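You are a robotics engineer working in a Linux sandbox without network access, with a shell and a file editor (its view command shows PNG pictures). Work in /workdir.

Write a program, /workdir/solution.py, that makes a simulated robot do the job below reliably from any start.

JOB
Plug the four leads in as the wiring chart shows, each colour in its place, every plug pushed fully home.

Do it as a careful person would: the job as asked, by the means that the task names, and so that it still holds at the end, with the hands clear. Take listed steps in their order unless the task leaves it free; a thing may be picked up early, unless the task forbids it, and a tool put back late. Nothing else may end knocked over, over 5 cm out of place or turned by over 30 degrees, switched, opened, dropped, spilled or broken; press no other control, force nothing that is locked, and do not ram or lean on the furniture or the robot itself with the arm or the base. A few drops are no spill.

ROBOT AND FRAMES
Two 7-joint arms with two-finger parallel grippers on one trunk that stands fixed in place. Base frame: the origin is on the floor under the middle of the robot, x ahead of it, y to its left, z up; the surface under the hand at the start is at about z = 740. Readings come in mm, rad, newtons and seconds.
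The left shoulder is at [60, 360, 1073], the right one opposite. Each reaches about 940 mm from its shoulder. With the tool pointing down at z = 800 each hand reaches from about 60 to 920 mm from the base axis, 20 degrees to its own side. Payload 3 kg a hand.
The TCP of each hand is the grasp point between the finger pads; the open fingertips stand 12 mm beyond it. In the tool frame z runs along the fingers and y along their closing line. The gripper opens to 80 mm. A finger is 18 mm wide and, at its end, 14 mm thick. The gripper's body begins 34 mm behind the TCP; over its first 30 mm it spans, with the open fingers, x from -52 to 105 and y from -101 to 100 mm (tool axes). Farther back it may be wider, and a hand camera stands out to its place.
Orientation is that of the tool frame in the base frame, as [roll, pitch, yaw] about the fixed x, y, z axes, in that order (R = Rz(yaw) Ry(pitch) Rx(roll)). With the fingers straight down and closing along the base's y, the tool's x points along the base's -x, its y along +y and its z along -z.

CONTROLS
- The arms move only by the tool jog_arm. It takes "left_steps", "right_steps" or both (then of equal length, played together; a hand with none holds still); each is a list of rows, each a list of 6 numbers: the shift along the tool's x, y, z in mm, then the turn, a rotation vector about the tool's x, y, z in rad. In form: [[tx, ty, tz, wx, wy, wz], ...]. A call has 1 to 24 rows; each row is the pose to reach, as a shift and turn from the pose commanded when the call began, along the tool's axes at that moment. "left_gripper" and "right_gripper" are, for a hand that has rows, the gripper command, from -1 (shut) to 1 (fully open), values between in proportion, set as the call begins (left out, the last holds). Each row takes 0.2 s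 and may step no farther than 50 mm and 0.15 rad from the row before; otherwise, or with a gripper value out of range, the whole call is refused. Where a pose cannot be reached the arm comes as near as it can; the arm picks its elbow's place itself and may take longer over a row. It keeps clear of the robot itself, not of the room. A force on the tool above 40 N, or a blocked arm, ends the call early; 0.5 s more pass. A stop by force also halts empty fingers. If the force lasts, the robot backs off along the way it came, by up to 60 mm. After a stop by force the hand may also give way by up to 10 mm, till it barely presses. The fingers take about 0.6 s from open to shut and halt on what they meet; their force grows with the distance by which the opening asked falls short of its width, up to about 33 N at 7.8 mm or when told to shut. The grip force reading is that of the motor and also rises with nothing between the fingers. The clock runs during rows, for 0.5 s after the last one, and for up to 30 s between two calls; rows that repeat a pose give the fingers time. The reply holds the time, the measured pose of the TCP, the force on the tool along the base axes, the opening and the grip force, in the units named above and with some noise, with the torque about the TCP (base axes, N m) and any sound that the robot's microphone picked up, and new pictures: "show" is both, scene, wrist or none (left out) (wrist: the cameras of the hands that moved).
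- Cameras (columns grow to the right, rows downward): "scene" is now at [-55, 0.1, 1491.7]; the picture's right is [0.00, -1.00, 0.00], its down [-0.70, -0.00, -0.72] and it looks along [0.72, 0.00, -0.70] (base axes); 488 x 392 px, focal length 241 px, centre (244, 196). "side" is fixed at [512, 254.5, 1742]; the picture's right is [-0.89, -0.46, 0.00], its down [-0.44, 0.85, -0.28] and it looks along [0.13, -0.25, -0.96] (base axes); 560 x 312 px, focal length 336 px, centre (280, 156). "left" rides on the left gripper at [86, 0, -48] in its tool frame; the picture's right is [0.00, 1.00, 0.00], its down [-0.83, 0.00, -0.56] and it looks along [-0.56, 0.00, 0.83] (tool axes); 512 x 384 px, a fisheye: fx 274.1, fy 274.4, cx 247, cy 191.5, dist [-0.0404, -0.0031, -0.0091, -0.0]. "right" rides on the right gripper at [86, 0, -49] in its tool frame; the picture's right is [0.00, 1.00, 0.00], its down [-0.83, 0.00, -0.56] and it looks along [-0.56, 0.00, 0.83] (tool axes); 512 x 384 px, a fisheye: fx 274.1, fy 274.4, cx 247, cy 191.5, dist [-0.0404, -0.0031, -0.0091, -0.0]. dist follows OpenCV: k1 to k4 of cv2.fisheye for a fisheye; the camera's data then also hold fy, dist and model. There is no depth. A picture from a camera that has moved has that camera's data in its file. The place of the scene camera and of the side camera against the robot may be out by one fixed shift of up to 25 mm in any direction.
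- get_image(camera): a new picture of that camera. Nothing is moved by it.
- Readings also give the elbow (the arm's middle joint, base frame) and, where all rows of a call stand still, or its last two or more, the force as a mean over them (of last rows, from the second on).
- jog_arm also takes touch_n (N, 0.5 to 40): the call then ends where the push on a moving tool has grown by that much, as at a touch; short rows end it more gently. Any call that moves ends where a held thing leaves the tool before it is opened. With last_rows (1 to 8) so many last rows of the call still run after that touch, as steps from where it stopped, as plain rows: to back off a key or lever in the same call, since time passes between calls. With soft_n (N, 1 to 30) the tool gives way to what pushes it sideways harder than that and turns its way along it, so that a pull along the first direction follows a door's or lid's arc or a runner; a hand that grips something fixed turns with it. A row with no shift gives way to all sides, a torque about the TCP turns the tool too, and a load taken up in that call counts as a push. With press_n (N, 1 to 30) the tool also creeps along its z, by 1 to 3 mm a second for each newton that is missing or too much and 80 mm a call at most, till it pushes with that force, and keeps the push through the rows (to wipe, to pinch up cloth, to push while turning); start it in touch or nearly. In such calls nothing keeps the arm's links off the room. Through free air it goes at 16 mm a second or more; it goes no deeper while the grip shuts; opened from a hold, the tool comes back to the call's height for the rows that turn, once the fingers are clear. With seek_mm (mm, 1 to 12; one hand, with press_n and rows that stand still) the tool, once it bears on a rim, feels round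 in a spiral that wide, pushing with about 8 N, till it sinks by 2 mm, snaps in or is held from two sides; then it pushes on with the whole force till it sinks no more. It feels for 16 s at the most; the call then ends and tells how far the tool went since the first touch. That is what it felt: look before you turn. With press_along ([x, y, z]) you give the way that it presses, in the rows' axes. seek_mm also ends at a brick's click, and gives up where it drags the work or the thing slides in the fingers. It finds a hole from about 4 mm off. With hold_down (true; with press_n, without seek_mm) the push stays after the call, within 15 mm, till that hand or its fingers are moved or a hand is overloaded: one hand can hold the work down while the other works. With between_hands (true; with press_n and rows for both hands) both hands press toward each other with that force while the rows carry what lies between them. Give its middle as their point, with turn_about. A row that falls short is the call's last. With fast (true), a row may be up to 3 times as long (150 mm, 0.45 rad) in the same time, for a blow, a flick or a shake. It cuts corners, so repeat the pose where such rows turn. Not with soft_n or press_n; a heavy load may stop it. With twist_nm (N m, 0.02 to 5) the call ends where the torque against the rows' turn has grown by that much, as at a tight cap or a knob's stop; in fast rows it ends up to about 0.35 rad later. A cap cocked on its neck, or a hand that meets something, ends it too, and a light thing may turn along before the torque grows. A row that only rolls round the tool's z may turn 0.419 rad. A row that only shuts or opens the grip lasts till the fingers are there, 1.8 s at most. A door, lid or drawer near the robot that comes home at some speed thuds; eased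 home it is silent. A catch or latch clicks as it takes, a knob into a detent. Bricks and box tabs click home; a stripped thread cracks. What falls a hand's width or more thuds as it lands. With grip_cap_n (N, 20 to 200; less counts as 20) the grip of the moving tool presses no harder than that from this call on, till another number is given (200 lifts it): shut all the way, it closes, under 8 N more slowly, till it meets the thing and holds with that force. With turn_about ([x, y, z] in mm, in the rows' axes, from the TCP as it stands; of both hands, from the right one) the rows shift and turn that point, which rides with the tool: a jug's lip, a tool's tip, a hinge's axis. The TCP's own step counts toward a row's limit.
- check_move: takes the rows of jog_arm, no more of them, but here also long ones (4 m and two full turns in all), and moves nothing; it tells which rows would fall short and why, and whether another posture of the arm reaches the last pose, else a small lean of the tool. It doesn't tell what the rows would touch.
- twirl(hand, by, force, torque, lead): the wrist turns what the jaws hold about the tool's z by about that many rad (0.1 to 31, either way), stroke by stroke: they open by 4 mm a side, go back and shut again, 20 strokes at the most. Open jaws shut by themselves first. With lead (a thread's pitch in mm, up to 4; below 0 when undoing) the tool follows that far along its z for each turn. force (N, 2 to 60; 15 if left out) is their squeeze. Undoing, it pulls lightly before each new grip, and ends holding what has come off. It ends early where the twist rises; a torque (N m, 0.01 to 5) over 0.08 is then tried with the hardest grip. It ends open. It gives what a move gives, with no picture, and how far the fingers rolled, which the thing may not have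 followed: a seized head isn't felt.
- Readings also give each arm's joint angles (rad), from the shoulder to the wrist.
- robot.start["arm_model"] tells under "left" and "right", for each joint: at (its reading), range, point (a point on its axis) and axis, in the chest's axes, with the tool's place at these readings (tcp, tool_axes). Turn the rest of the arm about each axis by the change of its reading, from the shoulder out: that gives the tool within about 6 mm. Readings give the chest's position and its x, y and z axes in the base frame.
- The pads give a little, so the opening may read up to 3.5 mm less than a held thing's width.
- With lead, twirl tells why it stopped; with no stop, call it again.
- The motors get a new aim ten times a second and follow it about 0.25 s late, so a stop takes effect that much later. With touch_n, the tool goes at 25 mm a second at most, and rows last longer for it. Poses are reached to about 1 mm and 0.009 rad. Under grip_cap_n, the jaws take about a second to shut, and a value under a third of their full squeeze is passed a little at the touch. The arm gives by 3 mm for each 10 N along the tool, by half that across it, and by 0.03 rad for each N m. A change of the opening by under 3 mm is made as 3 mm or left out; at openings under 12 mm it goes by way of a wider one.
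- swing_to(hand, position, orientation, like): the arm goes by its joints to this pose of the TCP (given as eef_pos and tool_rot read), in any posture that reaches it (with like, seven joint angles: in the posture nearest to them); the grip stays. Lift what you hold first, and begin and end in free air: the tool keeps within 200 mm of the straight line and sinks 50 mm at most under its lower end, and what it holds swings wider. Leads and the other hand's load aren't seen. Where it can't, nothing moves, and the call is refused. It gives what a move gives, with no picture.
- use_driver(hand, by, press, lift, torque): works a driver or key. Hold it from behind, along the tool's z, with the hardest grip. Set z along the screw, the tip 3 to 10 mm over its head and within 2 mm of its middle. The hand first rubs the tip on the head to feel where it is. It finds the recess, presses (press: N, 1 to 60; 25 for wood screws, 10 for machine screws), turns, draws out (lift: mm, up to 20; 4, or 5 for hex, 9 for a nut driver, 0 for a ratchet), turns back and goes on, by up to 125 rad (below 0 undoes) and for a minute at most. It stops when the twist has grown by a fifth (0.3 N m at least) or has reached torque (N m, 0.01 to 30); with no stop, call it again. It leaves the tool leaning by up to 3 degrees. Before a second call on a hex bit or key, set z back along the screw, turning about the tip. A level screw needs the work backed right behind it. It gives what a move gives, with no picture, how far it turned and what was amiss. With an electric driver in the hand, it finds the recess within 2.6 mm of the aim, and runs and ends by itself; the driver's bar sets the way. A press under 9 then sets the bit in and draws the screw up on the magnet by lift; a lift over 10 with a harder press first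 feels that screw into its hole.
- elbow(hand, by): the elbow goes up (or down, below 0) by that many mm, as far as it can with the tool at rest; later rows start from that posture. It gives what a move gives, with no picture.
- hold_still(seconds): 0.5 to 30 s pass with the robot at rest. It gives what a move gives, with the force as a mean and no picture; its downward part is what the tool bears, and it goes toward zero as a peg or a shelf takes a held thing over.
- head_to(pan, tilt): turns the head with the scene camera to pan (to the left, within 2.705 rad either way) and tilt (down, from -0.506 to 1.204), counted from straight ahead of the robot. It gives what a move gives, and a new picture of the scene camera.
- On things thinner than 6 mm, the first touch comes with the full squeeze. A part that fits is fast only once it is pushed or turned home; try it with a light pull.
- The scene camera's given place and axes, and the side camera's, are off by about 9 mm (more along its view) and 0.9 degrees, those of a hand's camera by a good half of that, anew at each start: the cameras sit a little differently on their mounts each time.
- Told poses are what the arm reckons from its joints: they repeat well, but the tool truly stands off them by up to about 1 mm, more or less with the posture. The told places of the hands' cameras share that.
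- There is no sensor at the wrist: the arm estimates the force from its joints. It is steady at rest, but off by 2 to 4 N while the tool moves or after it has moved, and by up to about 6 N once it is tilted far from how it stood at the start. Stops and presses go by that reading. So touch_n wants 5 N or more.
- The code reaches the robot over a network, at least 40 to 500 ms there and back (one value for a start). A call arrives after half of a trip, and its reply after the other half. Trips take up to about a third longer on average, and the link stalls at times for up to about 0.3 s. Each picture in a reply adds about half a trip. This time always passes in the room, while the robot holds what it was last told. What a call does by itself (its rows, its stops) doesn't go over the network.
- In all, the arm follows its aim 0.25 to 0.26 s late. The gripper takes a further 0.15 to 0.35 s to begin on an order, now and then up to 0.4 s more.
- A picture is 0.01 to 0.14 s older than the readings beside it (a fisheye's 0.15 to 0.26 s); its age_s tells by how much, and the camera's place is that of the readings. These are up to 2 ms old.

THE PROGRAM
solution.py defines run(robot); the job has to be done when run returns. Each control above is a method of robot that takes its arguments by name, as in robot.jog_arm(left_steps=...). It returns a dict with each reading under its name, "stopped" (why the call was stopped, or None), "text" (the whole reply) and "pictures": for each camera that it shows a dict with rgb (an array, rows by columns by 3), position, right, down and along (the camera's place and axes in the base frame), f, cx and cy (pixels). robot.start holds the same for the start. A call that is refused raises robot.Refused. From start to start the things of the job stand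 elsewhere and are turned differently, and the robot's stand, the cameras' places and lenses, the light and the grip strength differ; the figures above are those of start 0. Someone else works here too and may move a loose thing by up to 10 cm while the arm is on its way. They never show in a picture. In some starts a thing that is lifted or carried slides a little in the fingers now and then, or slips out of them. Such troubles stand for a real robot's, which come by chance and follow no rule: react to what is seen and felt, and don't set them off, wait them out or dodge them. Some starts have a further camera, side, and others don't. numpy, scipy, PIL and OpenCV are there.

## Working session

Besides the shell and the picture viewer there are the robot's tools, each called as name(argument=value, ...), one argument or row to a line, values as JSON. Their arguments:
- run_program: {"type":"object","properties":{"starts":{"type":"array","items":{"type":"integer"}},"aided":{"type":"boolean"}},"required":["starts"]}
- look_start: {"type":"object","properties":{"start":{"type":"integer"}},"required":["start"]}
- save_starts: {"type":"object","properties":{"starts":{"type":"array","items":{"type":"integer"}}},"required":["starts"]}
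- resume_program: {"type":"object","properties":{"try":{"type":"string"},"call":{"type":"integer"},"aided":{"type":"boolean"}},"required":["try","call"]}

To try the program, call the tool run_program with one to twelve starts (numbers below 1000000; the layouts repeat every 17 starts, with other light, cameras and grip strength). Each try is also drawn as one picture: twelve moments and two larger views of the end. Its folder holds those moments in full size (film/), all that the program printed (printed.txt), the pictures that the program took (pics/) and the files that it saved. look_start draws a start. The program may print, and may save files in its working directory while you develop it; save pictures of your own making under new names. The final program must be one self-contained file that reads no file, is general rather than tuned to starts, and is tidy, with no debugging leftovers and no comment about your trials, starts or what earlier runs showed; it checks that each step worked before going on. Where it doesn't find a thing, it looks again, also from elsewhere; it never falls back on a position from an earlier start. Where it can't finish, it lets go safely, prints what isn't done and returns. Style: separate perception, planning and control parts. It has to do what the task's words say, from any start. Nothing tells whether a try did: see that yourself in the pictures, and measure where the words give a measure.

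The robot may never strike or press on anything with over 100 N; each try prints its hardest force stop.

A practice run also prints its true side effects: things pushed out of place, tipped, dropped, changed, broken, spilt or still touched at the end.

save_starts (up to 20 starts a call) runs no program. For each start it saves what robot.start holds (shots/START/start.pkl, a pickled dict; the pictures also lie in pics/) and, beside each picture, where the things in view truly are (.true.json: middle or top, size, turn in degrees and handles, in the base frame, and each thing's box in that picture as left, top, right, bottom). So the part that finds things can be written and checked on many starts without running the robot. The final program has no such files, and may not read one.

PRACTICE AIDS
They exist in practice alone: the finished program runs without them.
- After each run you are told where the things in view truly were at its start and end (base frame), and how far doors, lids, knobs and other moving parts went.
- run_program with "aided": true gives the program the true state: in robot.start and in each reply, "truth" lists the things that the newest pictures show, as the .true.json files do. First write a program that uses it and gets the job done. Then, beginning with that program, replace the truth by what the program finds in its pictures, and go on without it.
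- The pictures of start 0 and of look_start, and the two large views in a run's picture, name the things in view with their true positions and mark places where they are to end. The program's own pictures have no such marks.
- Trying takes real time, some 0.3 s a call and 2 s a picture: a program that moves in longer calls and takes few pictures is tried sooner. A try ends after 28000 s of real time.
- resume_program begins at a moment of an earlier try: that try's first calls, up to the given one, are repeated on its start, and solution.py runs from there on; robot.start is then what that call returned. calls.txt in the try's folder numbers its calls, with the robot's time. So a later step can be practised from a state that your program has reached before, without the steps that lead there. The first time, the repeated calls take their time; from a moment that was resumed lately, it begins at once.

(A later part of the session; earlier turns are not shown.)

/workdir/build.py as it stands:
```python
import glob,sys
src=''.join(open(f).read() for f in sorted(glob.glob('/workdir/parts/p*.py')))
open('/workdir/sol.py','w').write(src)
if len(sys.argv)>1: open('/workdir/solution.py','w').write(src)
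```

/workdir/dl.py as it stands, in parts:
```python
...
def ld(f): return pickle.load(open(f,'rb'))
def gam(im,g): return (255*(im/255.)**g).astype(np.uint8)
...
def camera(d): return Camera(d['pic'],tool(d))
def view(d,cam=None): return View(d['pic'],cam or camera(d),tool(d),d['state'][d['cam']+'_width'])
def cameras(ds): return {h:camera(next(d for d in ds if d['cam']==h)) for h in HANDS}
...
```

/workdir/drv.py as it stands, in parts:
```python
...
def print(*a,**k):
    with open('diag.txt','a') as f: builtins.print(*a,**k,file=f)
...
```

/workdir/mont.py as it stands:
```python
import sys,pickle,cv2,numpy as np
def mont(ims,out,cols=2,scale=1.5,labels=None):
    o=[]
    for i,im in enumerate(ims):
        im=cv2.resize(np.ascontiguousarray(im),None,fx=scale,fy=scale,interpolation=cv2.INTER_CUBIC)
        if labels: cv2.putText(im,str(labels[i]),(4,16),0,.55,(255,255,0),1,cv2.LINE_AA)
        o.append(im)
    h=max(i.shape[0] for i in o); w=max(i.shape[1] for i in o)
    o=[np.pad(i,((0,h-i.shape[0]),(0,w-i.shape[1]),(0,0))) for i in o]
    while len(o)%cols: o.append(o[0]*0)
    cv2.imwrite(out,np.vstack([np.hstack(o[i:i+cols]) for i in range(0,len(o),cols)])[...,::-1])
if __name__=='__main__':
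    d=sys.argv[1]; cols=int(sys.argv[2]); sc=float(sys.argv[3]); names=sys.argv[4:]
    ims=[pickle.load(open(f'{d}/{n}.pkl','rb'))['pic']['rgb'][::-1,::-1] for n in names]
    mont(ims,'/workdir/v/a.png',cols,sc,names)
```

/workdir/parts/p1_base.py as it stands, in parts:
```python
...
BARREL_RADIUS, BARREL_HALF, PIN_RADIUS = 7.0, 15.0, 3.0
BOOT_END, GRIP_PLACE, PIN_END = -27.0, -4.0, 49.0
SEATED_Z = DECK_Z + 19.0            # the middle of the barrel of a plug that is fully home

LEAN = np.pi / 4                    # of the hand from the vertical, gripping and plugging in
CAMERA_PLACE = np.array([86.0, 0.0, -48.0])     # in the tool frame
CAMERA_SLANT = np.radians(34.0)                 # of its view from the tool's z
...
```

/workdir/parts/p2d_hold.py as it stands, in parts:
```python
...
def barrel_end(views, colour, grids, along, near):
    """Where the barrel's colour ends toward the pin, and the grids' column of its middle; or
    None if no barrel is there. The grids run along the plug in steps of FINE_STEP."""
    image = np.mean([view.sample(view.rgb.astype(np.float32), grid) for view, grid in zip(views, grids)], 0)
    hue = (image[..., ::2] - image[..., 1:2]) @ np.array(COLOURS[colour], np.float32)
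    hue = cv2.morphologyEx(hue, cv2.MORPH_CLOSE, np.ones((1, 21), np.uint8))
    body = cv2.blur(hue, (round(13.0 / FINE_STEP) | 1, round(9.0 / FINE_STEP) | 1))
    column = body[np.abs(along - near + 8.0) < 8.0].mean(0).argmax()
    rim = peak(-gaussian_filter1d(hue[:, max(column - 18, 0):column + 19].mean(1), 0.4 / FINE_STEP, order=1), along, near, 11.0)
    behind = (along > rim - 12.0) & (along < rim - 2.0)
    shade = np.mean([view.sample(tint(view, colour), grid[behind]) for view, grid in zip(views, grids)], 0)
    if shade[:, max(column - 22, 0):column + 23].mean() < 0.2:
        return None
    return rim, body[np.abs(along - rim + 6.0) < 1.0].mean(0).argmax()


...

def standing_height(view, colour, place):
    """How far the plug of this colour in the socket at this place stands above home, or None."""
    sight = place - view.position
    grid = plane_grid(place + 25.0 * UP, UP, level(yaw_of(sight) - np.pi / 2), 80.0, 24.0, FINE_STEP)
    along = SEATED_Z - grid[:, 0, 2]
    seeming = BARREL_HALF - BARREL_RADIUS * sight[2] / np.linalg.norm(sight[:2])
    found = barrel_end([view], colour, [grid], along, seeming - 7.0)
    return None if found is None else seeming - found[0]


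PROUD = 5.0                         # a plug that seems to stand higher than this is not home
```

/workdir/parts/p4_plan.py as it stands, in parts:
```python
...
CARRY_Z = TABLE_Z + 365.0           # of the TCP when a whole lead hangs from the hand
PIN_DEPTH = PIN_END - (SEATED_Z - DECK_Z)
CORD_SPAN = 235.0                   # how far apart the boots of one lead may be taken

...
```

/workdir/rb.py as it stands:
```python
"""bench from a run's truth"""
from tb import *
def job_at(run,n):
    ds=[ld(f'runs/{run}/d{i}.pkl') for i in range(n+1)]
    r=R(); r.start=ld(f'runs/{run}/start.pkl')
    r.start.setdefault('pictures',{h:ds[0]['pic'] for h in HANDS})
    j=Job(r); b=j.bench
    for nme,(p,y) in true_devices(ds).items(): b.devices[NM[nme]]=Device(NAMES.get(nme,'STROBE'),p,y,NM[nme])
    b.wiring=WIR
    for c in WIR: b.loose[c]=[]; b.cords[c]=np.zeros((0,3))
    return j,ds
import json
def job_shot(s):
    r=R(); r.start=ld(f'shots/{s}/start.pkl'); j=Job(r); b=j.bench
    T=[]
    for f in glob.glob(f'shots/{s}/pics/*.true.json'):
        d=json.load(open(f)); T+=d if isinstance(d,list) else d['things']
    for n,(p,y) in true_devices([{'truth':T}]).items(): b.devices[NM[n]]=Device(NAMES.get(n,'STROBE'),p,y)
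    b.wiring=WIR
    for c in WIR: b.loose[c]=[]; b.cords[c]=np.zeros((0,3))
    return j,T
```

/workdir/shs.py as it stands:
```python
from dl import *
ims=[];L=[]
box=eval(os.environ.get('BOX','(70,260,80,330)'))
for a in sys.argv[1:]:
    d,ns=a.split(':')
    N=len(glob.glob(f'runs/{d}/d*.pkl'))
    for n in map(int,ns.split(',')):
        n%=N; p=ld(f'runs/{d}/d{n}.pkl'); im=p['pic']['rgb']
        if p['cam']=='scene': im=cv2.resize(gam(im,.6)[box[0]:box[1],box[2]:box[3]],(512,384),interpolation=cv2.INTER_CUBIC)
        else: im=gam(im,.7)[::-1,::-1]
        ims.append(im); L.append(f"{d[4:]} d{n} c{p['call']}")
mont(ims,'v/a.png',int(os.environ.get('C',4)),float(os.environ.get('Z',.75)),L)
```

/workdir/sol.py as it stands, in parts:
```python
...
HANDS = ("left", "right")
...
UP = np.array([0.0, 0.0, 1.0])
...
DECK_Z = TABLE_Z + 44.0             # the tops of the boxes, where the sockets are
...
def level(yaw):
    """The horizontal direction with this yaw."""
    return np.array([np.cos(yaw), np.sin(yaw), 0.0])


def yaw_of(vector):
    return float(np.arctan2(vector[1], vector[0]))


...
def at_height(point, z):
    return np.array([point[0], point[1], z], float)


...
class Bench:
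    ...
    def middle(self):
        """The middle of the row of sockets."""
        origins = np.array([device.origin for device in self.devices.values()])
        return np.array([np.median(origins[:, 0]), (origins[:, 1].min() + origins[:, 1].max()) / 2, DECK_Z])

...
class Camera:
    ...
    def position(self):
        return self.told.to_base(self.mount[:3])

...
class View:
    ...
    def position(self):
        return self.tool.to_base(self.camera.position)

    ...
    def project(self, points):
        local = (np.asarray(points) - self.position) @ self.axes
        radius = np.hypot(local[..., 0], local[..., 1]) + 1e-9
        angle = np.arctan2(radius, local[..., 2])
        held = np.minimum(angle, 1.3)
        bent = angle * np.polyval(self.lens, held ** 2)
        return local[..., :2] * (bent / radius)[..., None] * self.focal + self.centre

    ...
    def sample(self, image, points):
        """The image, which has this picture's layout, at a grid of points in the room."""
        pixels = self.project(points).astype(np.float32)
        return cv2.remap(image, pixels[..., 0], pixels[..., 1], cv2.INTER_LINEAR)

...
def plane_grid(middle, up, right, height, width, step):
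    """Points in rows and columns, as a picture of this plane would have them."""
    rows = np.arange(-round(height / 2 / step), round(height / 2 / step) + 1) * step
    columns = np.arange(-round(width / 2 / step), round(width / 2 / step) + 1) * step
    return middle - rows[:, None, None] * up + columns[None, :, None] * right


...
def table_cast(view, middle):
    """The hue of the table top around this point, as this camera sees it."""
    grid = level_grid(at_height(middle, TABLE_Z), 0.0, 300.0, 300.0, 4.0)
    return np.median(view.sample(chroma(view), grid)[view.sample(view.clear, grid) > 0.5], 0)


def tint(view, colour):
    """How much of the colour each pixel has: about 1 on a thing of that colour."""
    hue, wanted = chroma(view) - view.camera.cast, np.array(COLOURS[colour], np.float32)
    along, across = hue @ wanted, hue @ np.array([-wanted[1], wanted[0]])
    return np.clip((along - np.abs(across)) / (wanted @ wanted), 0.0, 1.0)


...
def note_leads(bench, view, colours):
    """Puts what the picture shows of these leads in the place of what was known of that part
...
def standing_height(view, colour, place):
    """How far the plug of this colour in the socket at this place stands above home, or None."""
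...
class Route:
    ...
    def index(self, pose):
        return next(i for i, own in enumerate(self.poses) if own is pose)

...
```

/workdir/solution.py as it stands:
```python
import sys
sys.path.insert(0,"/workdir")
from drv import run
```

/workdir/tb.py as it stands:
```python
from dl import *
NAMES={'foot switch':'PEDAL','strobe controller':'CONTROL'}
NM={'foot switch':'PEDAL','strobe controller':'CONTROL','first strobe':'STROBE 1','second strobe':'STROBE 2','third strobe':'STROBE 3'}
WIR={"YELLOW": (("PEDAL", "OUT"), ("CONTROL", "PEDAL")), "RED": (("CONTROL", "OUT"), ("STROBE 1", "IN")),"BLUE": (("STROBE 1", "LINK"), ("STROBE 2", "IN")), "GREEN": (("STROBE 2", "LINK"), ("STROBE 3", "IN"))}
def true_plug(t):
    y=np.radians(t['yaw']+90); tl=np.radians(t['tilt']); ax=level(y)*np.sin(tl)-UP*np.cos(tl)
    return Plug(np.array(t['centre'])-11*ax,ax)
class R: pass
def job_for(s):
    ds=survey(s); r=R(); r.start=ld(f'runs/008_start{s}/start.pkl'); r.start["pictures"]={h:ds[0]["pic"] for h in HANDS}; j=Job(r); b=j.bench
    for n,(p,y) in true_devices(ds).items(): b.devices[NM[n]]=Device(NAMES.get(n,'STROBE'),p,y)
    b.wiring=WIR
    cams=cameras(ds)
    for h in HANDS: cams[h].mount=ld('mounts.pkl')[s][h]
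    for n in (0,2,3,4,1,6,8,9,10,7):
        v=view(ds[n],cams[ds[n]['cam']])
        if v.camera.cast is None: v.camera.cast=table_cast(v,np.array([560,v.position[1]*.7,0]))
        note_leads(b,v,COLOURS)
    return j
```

View /workdir/v/a.png

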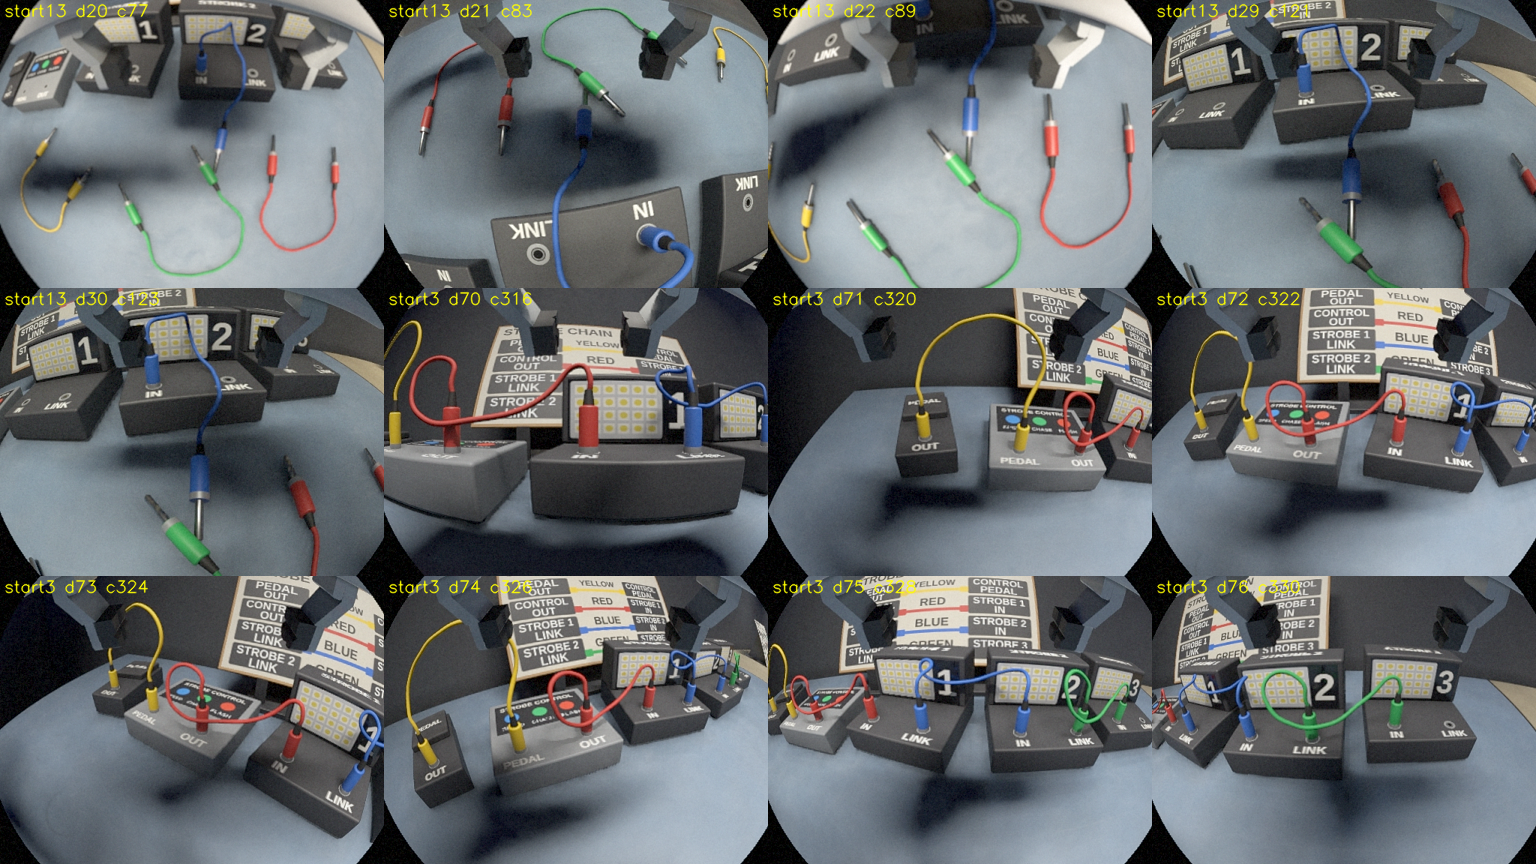

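```bash
cd /workdir && cat dl.py && cat > t_stand.py <<'E'
import sys
from tb import *
res=[]
for run in sys.argv[1:]:
    N=len(glob.glob(f'runs/{run}/d*.pkl')); ds=[ld(f'runs/{run}/d{n}.pkl') for n in range(N)]; ds=[d for d in ds if d['cam']!='scene']
    cams=cameras(ds); M=ld(f'runs/{run}/mounts.pkl')
    for h in HANDS: cams[h].mount=M[h]
    for n,d in enumerate(ds):
        v=view(d,cams[d['cam']])
        if v.camera.cast is None: v.camera.cast=table_cast(v,np.array([560,v.position[1]*.7,0]))
        for t in d['truth'] or []:
            if t['name'].endswith(' plug') and t['centre'][2]==792 and t['tilt']<3:
                p=at_height(t['centre'],DECK_Z); s=p-v.position; el=np.arctan2(-s[2],np.hypot(*s[:2]))
                px=v.project(np.array([p,p+40*UP]))
                if np.linalg.norm(s)<300 and el<0.8 and v.sample(v.clear,np.array([[p,p+30*UP]])).min()>.5 and (np.abs(px-[247,191])<[170,150]).all() and v.opening>25:
                    r=standing_height(v,t['name'].split()[0].upper(),p); res.append((run,n,t['name'],r,np.linalg.norm(s)))
h=np.array([np.nan if r[3] is None else r[3] for r in res]); print(len(h),'none',np.isnan(h).sum(),'>5',(h>5).sum(),'<-3',(h<-3).sum(),'pct',np.nanpercentile(h,[5,25,50,75,95]))
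print([(r[0][4:],r[1],r[2][:3],None if r[3] is None else round(float(r[3]),1)) for r in res if r[3] is None or abs(r[3])>4])
E
python3 t_stand.py 021_start1 021_start3 021_start8 021_start10
```

```text
import pickle,glob,sys,os,time
from sol import *
from mont import mont
np.set_printoptions(precision=2,suppress=True,linewidth=170)
def ld(f): return pickle.load(open(f,'rb'))
def gam(im,g): return (255*(im/255.)**g).astype(np.uint8)
def tool(d):
    h=d['cam']; s=d['state']
    return Pose(np.array(s[h+'_eef_pos']),Rotation.from_euler('xyz',s[h+'_tool_rot']).as_matrix())
def camera(d): return Camera(d['pic'],tool(d))
def view(d,cam=None): return View(d['pic'],cam or camera(d),tool(d),d['state'][d['cam']+'_width'])
def cameras(ds): return {h:camera(next(d for d in ds if d['cam']==h)) for h in HANDS}
S8=[0,2,4,5,9,11,13,16,120,122,128,130]
def survey(s): return [ld(f'/workdir/runs/008_start{s}/d{n}.pkl') for n in range(12)]
def true_devices(ds):
    o={}
    for d in ds:
        for t in d['truth'] or []:
            if t['name'] in('foot switch','strobe controller') or t['name'].endswith(' strobe'):
                yaw=np.radians(t['yaw']+90); o[t['name']]=(at_height(np.array(t['centre'])-42.5*level(yaw),784),yaw)
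    return o
209 none 0 >5 29 <-3 2 pct [-0.31  0.46  1.12  2.26 13.96]
[('start1', 64, 'blu', 11.2), ('start1', 82, 'red', 12.0), ('start1', 84, 'red', 16.3), ('start1', 86, 'gre', 16.2), ('start1', 87, 'gre', 15.7), ('start3', 71, 'red', 11.4), ('start3', 72, 'red', 14.4), ('start3', 73, 'red', 14.4), ('start3', 74, 'red', 11.0), ('start3', 76, 'gre', 16.0), ('start3', 77, 'gre', 15.9), ('start3', 78, 'gre', 16.5), ('start3', 80, 'red', 11.5), ('start3', 81, 'red', 14.4), ('start3', 82, 'red', 14.3), ('start3', 83, 'red', 11.5), ('start3', 87, 'red', 12.3), ('start10', 80, 'red', 12.9), ('start10', 81, 'red', 11.9), ('start10', 82, 'red', 13.0), ('start10', 83, 'red', 10.9), ('start10', 86, 'red', 13.8), ('start10', 87, 'red', 13.5), ('start10', 88, 'red', 13.4), ('start10', 89, 'red', 11.5), ('start10', 92, 'red', 13.1), ('start10', 93, 'red', 13.2), ('start10', 94, 'red', 14.0), ('start10', 95, 'red', 11.7)]
```

```bash
cd /workdir && python3 - <<'E'
import re
s=open('parts/p2d_hold.py').read()
s=s.replace("""    hue = cv2.morphologyEx(hue, cv2.MORPH_CLOSE, np.ones((1, 21), np.uint8))
""","""    hue = cv2.morphologyEx(hue, cv2.MORPH_CLOSE, np.ones((1, 21), np.uint8))       # over the shine
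    hue = cv2.morphologyEx(hue, cv2.MORPH_OPEN, np.ones((29, 1), np.uint8))        # without cords that cross
""")
open('parts/p2d_hold.py','w').write(s)
E
python3 build.py && python3 t_stand.py 021_start1 021_start3 021_start8 021_start10; ls *.py | tr '\n' ' '
```

```text
209 none 0 >5 21 <-3 1 pct [-0.31  0.46  0.96  1.96 13.07]
[('start1', 64, 'blu', 14.7), ('start3', 71, 'red', 11.0), ('start3', 72, 'red', 14.4), ('start3', 73, 'red', 14.3), ('start3', 76, 'gre', 14.6), ('start3', 78, 'gre', 16.0), ('start3', 80, 'red', 10.3), ('start3', 81, 'red', 14.2), ('start3', 82, 'red', 14.1), ('start10', 80, 'red', 11.8), ('start10', 81, 'red', 11.8), ('start10', 82, 'red', 12.6), ('start10', 83, 'red', 9.8), ('start10', 86, 'red', 13.0), ('start10', 87, 'red', 13.4), ('start10', 88, 'red', 13.2), ('start10', 89, 'red', 10.7), ('start10', 92, 'red', 12.2), ('start10', 93, 'red', 13.1), ('start10', 94, 'red', 13.7), ('start10', 95, 'red', 10.4)]
ba0.py build.py cache_hold.py dev.py dev13.py dg.py dl.py drv.py ev_hold.py ev_leads.py ex.py ex1.py exb.py hd.py land.py lg.py lib0.py mock.py mont.py montage.py p2d_hold_draft.py rb.py res.py shs.py shw.py sol.py solution.py strips.py t1.py t2.py t_ba.py t_ba2.py t_leads.py t_marks.py t_plan.py t_stand.py t_tip.py t_tip2.py tb.py tr.py tt.py 
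```

```bash
cd /workdir && cat > t_stand2.py <<'E'
from tb import *
ims=[];L=[]
for run,n,c in [('021_start1',64,'blue'),('021_start3',71,'red'),('021_start3',72,'red'),('021_start3',76,'green'),('021_start3',78,'green'),('021_start10',80,'red'),('021_start10',82,'red'),('021_start10',83,'red')]:
    d=ld(f'runs/{run}/d{n}.pkl'); cam=camera(d); cam.mount=ld(f'runs/{run}/mounts.pkl')[d['cam']]; v=view(d,cam); d0=ld(f'runs/{run}/d0.pkl')
    cam.cast=table_cast(v,np.array([600,v.position[1],0]))
    for t in d['truth']:
        if t['name']==c+' plug' and t['centre'][2]==792:
            p=at_height(t['centre'],DECK_Z); r=standing_height(v,c.upper(),p)
            if r and r>5:
                g=plane_grid(p+25*UP,UP,level(yaw_of(p-v.position)-np.pi/2),80.,24.,FINE_STEP)
                im=v.sample(v.rgb,g); ti=(v.sample(tint(v,c.upper()),g)*255).astype(np.uint8)
                ims.append(np.hstack([gam(im,.7),np.dstack([ti]*3)])); L.append(f'{n} {r:.0f}')
mont(ims,'v/a.png',8,1.0,L)
E
python3 t_stand2.py
```

```text
(no output)
```

View /workdir/v/a.png

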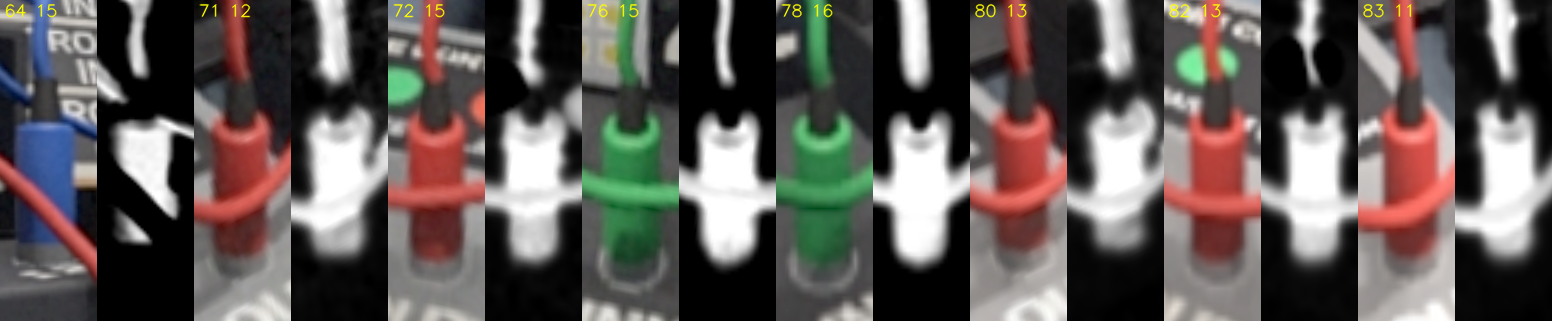

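```bash
cd /workdir && grep -n "def plane_grid" -A8 parts/p2b_sockets.py parts/p2_see.py | head -30; python3 - <<'E'
s=open('parts/p2d_hold.py').read()
s=s.replace("""    hue = cv2.morphologyEx(hue, cv2.MORPH_OPEN, np.ones((29, 1), np.uint8))        # without cords that cross
""","").replace("np.uint8))       # over the shine","np.uint8))      # over the shine")
i=s.index('def standing_height')
s=s[:i]+'''def standing_height(view, colour, place):
    """How far the plug of this colour in the socket at this place stands above home, or None.
    Both ends of the barrel count, since a cord may hang before one of them."""
    step, sight = 0.5, place - view.position
    grid = plane_grid(place + 35.0 * UP, UP, level(yaw_of(sight) - np.pi / 2), 110.0, 20.0, step)
    bulge = -BARREL_RADIUS * sight[2] / np.linalg.norm(sight[:2])       # of its lower rim, seen from above
    inner, outer = round((2 * BARREL_HALF + bulge) / step) | 1, round(5.0 / step)
    pattern = np.r_[np.full(outer, -0.25 / outer), np.full(inner, 1.0 / inner), np.full(outer, -0.25 / outer)]
    scores = cv2.sepFilter2D(view.sample(tint(view, colour), grid), -1, np.full(19, 1 / 19), pattern).max(1)
    heights = grid[:, 0, 2] + bulge / 2 - SEATED_Z
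    best = np.argmax(scores * (heights > -6.0) * (heights < PIN_DEPTH + 2.0))
    return heights[best] if scores[best] > 0.3 else None
'''
open('parts/p2d_hold.py','w').write(s)
s=open('parts/p1_base.py').read()
s=s.replace("""SEATED_Z = DECK_Z + 19.0            # the middle of the barrel of a plug that is fully home
""","""SEATED_Z = DECK_Z + 19.0            # the middle of the barrel of a plug that is fully home
PIN_DEPTH = PIN_END - (SEATED_Z - DECK_Z)
PROUD = 5.0                         # a plug that seems to stand higher than this is not home
""")
open('parts/p1_base.py','w').write(s)
s=open('parts/p4_plan.py').read()
s=s.replace("PIN_DEPTH = PIN_END - (SEATED_Z - DECK_Z)\n","")
open('parts/p4_plan.py','w').write(s)
E
python3 build.py && python3 t_stand.py 021_start1 021_start3 021_start8 021_start10 021_start2
```

```text
parts/p2b_sockets.py:3:def plane_grid(middle, up, right, height, width, step):
parts/p2b_sockets.py-4-    """Points in rows and columns, as a picture of this plane would have them."""
parts/p2b_sockets.py-5-    rows = np.arange(-round(height / 2 / step), round(height / 2 / step) + 1) * step
parts/p2b_sockets.py-6-    columns = np.arange(-round(width / 2 / step), round(width / 2 / step) + 1) * step
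parts/p2b_sockets.py-7-    return middle - rows[:, None, None] * up + columns[None, :, None] * right
parts/p2b_sockets.py-8-
parts/p2b_sockets.py-9-
parts/p2b_sockets.py-10-def level_grid(middle, yaw, height, width, step):
parts/p2b_sockets.py-11-    return plane_grid(middle, level(yaw), level(yaw - np.pi / 2), height, width, step)
220 none 0 >5 0 <-3 0 pct [-0.44  0.38  0.93  1.6   2.84]
[]
```

```bash
cd /workdir && sed -n 12,200p parts/p2b_sockets.py
```

```text
def blurred(image, sigma):
    return cv2.GaussianBlur(image, (0, 0), sigma)


def disc(size):
    return cv2.getStructuringElement(cv2.MORPH_ELLIPSE, (size, size))


def likeness(image, pattern):
    """The normalised correlation with the pattern, at each place of the pattern's middle."""
    rows, columns = (size // 2 for size in pattern.shape)
    scores = np.nan_to_num(cv2.matchTemplate(image, pattern, cv2.TM_CCOEFF_NORMED))
    return np.pad(scores, ((rows, rows), (columns, columns)))


@cache
def lettering(text, height, width):
    """Bold white capitals, or a digit, that fill a picture of this size."""
    sheet = np.zeros((200, 130 * len(text)), np.uint8)
    left = 20
    for letter in text:
        if letter in DIGIT_STROKES:
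            cv2.polylines(sheet, [np.reshape(DIGIT_STROKES[letter], (-1, 2)) + (left, 50)], False, 255, 17, cv2.LINE_AA)
        else:
            cv2.putText(sheet, letter, (left, 150), cv2.FONT_HERSHEY_SIMPLEX, 4.0, 255, 19, cv2.LINE_AA)
        left += cv2.getTextSize(letter, cv2.FONT_HERSHEY_SIMPLEX, 4.0, 1)[0][0] + 6
    x, y, w, h = cv2.boundingRect(sheet)
    return cv2.resize(sheet[y:y + h, x:x + w], (width, height), interpolation=cv2.INTER_AREA) / np.float32(255)


# ---- Sockets and boxes

LABEL_SIZES = {"IN": (11.5, 16.0), "LINK": (11.5, 36.5), "OUT": (11.3, 32.0), "PEDAL": (9.7, 44.5)}
BOX_YAWS = np.radians(np.arange(-42, 43, 7))
LABEL_OFFSET = 18.5                 # a label's middle lies so far in front of its socket
MARK_OFFSET = 8.0                   # and the middle of the pattern of both so far


@dataclass
class Mark:
    """A socket, with its label, as one picture shows it."""
    label: str
    view: View
    pixel: np.ndarray
    yaw: float
    score: float

    @property
    def place(self):
        return self.view.on_level(self.pixel, DECK_Z)


def ring_pattern(grid, ring):
    radius = np.linalg.norm(grid, axis=-1)
    return np.interp(radius, [3.0, 4.0, 5.2, 5.8, 8.2, 8.8], [-0.9, -0.3, 0.2 * ring, ring, ring, 0.0]).astype(np.float32)


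def detail(image, step):
    """The image without its noise and without its shadows' slow changes."""
    return blurred(image, 0.7 / step) - blurred(image, 5.0 / step)


@cache
def mark_pattern(label, step):
    fine = step / 5
    grid = level_grid(-MARK_OFFSET * level(0.0), 0.0, 60.0, 70.0, fine)
    pattern = ring_pattern(grid, 0.15 if label == "PEDAL" else 0.6)
    height, width = (round(size / fine) for size in LABEL_SIZES[label])
    top = (len(pattern) - height) // 2 + round((LABEL_OFFSET - MARK_OFFSET) / fine)
    left = (pattern.shape[1] - width) // 2
    pattern[top:top + height, left:left + width] = lettering(label, height, width)
    pattern = detail(blurred(pattern, 0.8 / fine), fine)
    rows, columns = (size // 2 + 5 * np.arange(-round(half / step), round(half / step) + 1)
                     for size, half in zip(pattern.shape, (20.0, 26.0)))
    return pattern[np.ix_(rows, columns)]


def centre_ring(view, place):
    """The pixel of the middle of the socket near this place."""
    step = 0.25
    grid = level_grid(place, 0.0, 27.0, 27.0, step)
    image = view.sample(view.grey, grid)
    offsets = level_grid(np.zeros(3), 0.0, 20.0, 20.0, step)
    patterns = [blurred(ring_pattern(offsets, ring), 0.9 / step) for ring in (0.1, 0.7)]
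    scores = max((likeness(image - blurred(image, 8.0 / step), pattern) for pattern in patterns), key=np.max)
    return view.project(grid[np.unravel_index(scores.argmax(), scores.shape)]), scores.max()


def find_marks(view, middle, size, yaws, least=0.69):
    """The sockets that the picture shows within a square of this size."""
    step = 1.25
    found = []
    for yaw in yaws:
        grid = level_grid(at_height(middle, DECK_Z), yaw, size, size, step)
        image = detail(view.sample(view.grey, grid), step)
        shown = cv2.blur(view.sample(view.clear, grid), (33, 33)) > 0.9
        for label in LABEL_SIZES:
            scores = likeness(image, mark_pattern(label, step)) * shown
            peaks = (scores > least) & (scores == cv2.dilate(scores, np.ones((9, 9), np.uint8)))
            found += [(score, label, yaw, place + MARK_OFFSET * level(yaw))
                      for score, place in zip(scores[peaks], grid[peaks])]
    marks = []
    for score, label, yaw, place in sorted(found, key=lambda hit: -hit[0]):
        if all(flat_distance(place, mark.place) > 40.0 for mark in marks):
            marks.append(Mark(label, view, centre_ring(view, place)[0], yaw, score))
    return marks


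def group_marks(marks):
    """The marks that show one and the same socket, socket by socket."""
    groups = []
    for mark in sorted(marks, key=lambda mark: -mark.score):
        same = [group for group in groups if flat_distance(group[0].place, mark.place) < 45.0]
        if not same:
            groups.append([mark])
        elif same[0][0].label == mark.label:
            same[0].append(mark)
    return groups


def calibrate(groups):
    """Corrects the cameras' mounts so that all pictures agree on where the sockets are."""
    cameras = list({id(mark.view.camera): mark.view.camera for group in groups for mark in group}.values())
    spread = np.array([4.0, 4.0, 8.0, 0.008, 0.008, 0.008])
    count = 6 * len(cameras)

    def misfit(unknowns):
        for camera, mount in zip(cameras, unknowns[:count].reshape(-1, 6)):
            camera.mount = mount * spread
        errors = [mark.view.project(at_height(place, DECK_Z)) - mark.pixel
                  for group, place in zip(groups, unknowns[count:].reshape(-1, 2)) for mark in group]
        return np.r_[2.0 * np.ravel(errors), unknowns[:count]]

    unknowns = np.r_[np.zeros(count), np.ravel([group[0].place[:2] for group in groups])]
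    for loss in ("linear", "soft_l1"):
        unknowns = least_squares(misfit, unknowns, loss=loss, f_scale=2.0).x
    misfit(unknowns)


def assemble_devices(groups):
    """The boxes that these sockets make up."""
    sockets = [(group[0].label, np.median([mark.place for mark in group], 0),
                np.mean([mark.yaw for mark in group])) for group in groups]
    devices, spare = [], set(range(len(sockets)))
    for (i, (first, left, yaw)), (j, (second, right, _)) in itertools.permutations(enumerate(sockets), 2):
        for name, kind in KINDS.items():
            beside = flat_distance(left + SOCKET_PITCH * level(yaw - np.pi / 2), right) < 20.0
            if kind.labels == (first, second) and beside:
                devices.append(Device(name, (left + right) / 2, yaw_of(left - right) - np.pi / 2))
                spare -= {i, j}
    lone = [i for i in spare if (sockets[i][0],) == KINDS["PEDAL"].labels]
    if len(lone) == 1 and any(device.kind == "CONTROL" for device in devices):
        devices.append(Device("PEDAL", *sockets[lone[0]][1:]))
    return devices


def note_devices(bench, view, middle, trust):
    """Brings the boxes around this point up to date with the picture. Gives the sockets that
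    it shows. A box that has stayed is only drawn toward its sighting, by the share trust."""
    sightings = {}
    for mark in find_marks(view, middle, 380.0, BOX_YAWS):
        alike = [(name, mark.label) for name, device in bench.devices.items() if mark.label in KINDS[device.kind].labels]
        socket = min(alike, key=lambda socket: flat_distance(bench.place(socket), mark.place))
        blur = 15.0 if socket in bench.plugged else 0.0     # a plug hides the socket's ring
        if blur <= flat_distance(bench.place(socket), mark.place) < 125.0:
            sightings.setdefault(socket, mark)
    for name, device in bench.devices.items():
        marks = [sightings[name, label] for label in KINDS[device.kind].labels if (name, label) in sightings]
        shifts = [mark.place - device.socket(mark.label) for mark in marks]
        if marks and min(np.linalg.norm(shifts, axis=1)) > 8.0:
            if len(marks) == 2:
                device.yaw = yaw_of(marks[0].place - marks[1].place) - np.pi / 2
            elif abs(marks[0].yaw - device.yaw) > 0.15:
                device.yaw = marks[0].yaw
            device.origin = device.origin + marks[0].place - device.socket(marks[0].label)
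        elif marks:
            device.origin = device.origin + trust * min(shifts, key=np.linalg.norm)
    return sightings
```

```bash
cd /workdir && cat > t_ly.py <<'E'
from rb import *
def setup(run,n):
    j,ds=job_at(run,n); cams=cameras([d for d in ds if d['cam']!='scene']); M=ld(f'runs/{run}/mounts.pkl')
    for h in HANDS:
        cams[h].mount=M[h]; d=next(d for d in ds if d['cam']==h); cams[h].cast=table_cast(view(d,cams[h]),np.array([560,SIDE[h]*300,0]))
    return j,ds,cams
if __name__=='__main__':
    run,c,a,b=sys.argv[1],sys.argv[2],int(sys.argv[3]),int(sys.argv[4])
    j,ds,cams=setup(run,b)
    for n in range(a,b+1):
        v=view(ds[n],cams[ds[n]['cam']]); j.bench.loose[c]=[]; note_leads(j.bench,v,[c])
        T=[true_plug(t) for t in ds[n]['truth'] if t['name']==c.lower()+' plug' and t['centre'][2]<780]
        print(n,ds[n]['cam'],'eye',v.position.round(),[(p.middle.round(1),round(np.degrees(yaw_of(p.axis)))) for p in j.bench.loose[c]],'true',[(p.middle.round(1),round(np.degrees(yaw_of(p.axis)))) for p in T])
E
python3 t_ly.py 021_start13 BLUE 20 31 | sed 's/array//g'; python3 t_ly.py 021_start1 RED 65 75 | sed 's/array//g';  python3 t_ly.py 021_start10 BLUE 65 72 | sed 's/array//g'
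```

```text
Traceback (most recent call last):
  File "/workdir/t_ly.py", line 9, in <module>
    j,ds,cams=setup(run,b)
              ~~~~~^^^^^^^
  File "/workdir/t_ly.py", line 3, in setup
    j,ds=job_at(run,n); cams=cameras([d for d in ds if d['cam']!='scene']); M=ld(f'runs/{run}/mounts.pkl')
         ~~~~~~^^^^^^^
  File "/workdir/rb.py", line 8, in job_at
    for nme,(p,y) in true_devices(ds).items(): b.devices[NM[nme]]=Device(NAMES.get(nme,'STROBE'),p,y,NM[nme])
                                                                  ~~~~~~^^^^^^^^^^^^^^^^^^^^^^^^^^^^^^^^^^^^^
TypeError: Device.__init__() takes 4 positional arguments but 5 were given
Traceback (most recent call last):
  File "/workdir/t_ly.py", line 9, in <module>
    j,ds,cams=setup(run,b)
              ~~~~~^^^^^^^
  File "/workdir/t_ly.py", line 3, in setup
    j,ds=job_at(run,n); cams=cameras([d for d in ds if d['cam']!='scene']); M=ld(f'runs/{run}/mounts.pkl')
         ~~~~~~^^^^^^^
  File "/workdir/rb.py", line 8, in job_at
    for nme,(p,y) in true_devices(ds).items(): b.devices[NM[nme]]=Device(NAMES.get(nme,'STROBE'),p,y,NM[nme])
                                                                  ~~~~~~^^^^^^^^^^^^^^^^^^^^^^^^^^^^^^^^^^^^^
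TypeError: Device.__init__() takes 4 positional arguments but 5 were given
Traceback (most recent call last):
  File "/workdir/t_ly.py", line 9, in <module>
    j,ds,cams=setup(run,b)
              ~~~~~^^^^^^^
  File "/workdir/t_ly.py", line 3, in setup
    j,ds=job_at(run,n); cams=cameras([d for d in ds if d['cam']!='scene']); M=ld(f'runs/{run}/mounts.pkl')
         ~~~~~~^^^^^^^
  File "/workdir/rb.py", line 8, in job_at
    for nme,(p,y) in true_devices(ds).items(): b.devices[NM[nme]]=Device(NAMES.get(nme,'STROBE'),p,y,NM[nme])
                                                                  ~~~~~~^^^^^^^^^^^^^^^^^^^^^^^^^^^^^^^^^^^^^
TypeError: Device.__init__() takes 4 positional arguments but 5 were given
```

```bash
cd /workdir && sed -i 's/,p,y,NM\[nme\])/,p,y)/' rb.py; python3 t_ly.py 021_start13 BLUE 20 31 | sed 's/array//g'; python3 t_ly.py 021_start1 RED 65 75 | sed 's/array//g';  python3 t_ly.py 021_start10 BLUE 65 72 | sed 's/array//g'
```

```text
20 left eye [ 492.  -20. 1026.] [(([605.2, -53. , 747. ]), 169)] true [(([576.8, -47.6, 756.2]), -13)]
21 right eye [664. -65. 930.] [(([589.5, -51.2, 747. ]), 169)] true [(([576.8, -47.6, 756.2]), -13)]
22 left eye [559. -41. 939.] [(([602. , -52.4, 747. ]), 168)] true [(([576.8, -47.6, 756.2]), -13)]
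23 right eye [661. -67. 930.] [(([589.3, -51.6, 747. ]), 167)] true [(([576.8, -47.6, 756.2]), -13)]
24 left eye [560. -40. 939.] [(([601.5, -52.4, 747. ]), 168)] true [(([576.8, -47.6, 756.2]), -13)]
25 left eye [655. -68. 928.] [(([592.9, -49.8, 747. ]), 165)] true [(([576.8, -47.6, 756.2]), -13)]
26 right eye [558. -40. 942.] [(([602.1, -52.6, 747. ]), 167)] true [(([576.8, -47.6, 756.2]), -13)]
27 left eye [655. -70. 928.] [(([592., -51., 747.]), 164)] true [(([576.8, -47.6, 756.2]), -13)]
28 right eye [557. -39. 942.] [(([602.8, -52.7, 747. ]), 168)] true [(([576.8, -47.6, 756.2]), -13)]
29 right eye [496. -29. 877.] [(([612.6, -54.6, 747. ]), 168)] true [(([576.8, -47.6, 756.2]), -13)]
30 right eye [505. -32. 877.] [(([611.5, -54.4, 747. ]), 169)] true [(([576.8, -47.6, 756.2]), -13)]
31 right eye [511. -33. 819.] [] true [(([576.8, -47.6, 756.2]), -13)]
65 right eye [ 482.   56. 1026.] [(([597.6,  -6.2, 747. ]), 174)] true [(([592.5,  -2.9, 755. ]), -174)]
66 right eye [663. -11. 929.] [] true [(([592.5,  -2.9, 755. ]), -174)]
67 right eye [ 483.   56. 1027.] [(([597.7,  -6.2, 747. ]), 174)] true [(([592.5,  -2.9, 755. ]), -174)]
68 right eye [663. -11. 929.] [] true [(([592.5,  -2.9, 755. ]), -174)]
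69 right eye [ 482.   56. 1026.] [(([598. ,  -6.3, 747. ]), 174)] true [(([592.5,  -2.9, 755. ]), -174)]
70 left eye [662. -14. 935.] [] true [(([592.5,  -2.9, 755. ]), -174)]
71 left eye [ 482.   58. 1033.] [(([596.5,  -6.6, 747. ]), 173)] true [(([592.5,  -2.9, 755. ]), -174)]
72 left eye [662. -14. 936.] [] true [(([592.5,  -2.9, 755. ]), -174)]
73 left eye [ 482.   59. 1033.] [(([596.5,  -6.2, 747. ]), 173)] true [(([592.5,  -2.9, 755. ]), -174)]
74 right eye [534.  -0. 928.] [(([597.,  -4., 747.]), 178)] true [(([592.5,  -2.9, 755. ]), -174)]
75 right eye [525.  -3. 869.] [(([600.3,  -3.5, 747. ]), 178)] true [(([592.5,  -2.9, 755. ]), -174)]
65 left eye [ 565.  -50. 1023.] [(([707.5,  -5.1, 747. ]), 108)] true [(([698.9,  18.2, 747. ]), -68)]
66 right eye [745. -51. 923.] [] true [(([698.9,  18.2, 747. ]), -68)]
67 right eye [ 557.  -53. 1021.] [] true [(([698.9,  18.2, 747. ]), -68)]
68 right eye [ 579. -121. 1021.] [(([706.9,  -3.6, 747. ]), 111)] true [(([698.9,  18.2, 747. ]), -68)]
69 right eye [746. -49. 923.] [] true [(([698.9,  18.2, 747. ]), -68)]
70 right eye [ 557.  -53. 1021.] [(([706.8,  -3.2, 747. ]), 103)] true [(([698.9,  18.2, 747. ]), -68)]
71 left eye [734. -47. 925.] [(([705.9,  -1.9, 747. ]), 111)] true [(([698.9,  18.2, 747. ]), -68)]
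72 left eye [741. -48. 866.] [(([705.7,  -4.6, 747. ]), 106)] true [(([698.9,  18.2, 747. ]), -68)]
```

```bash
cd /workdir && C=3 Z=1 python3 shs.py 021_start1:66,70,74 021_start10:66,67,71
```

```text
(no output)
```

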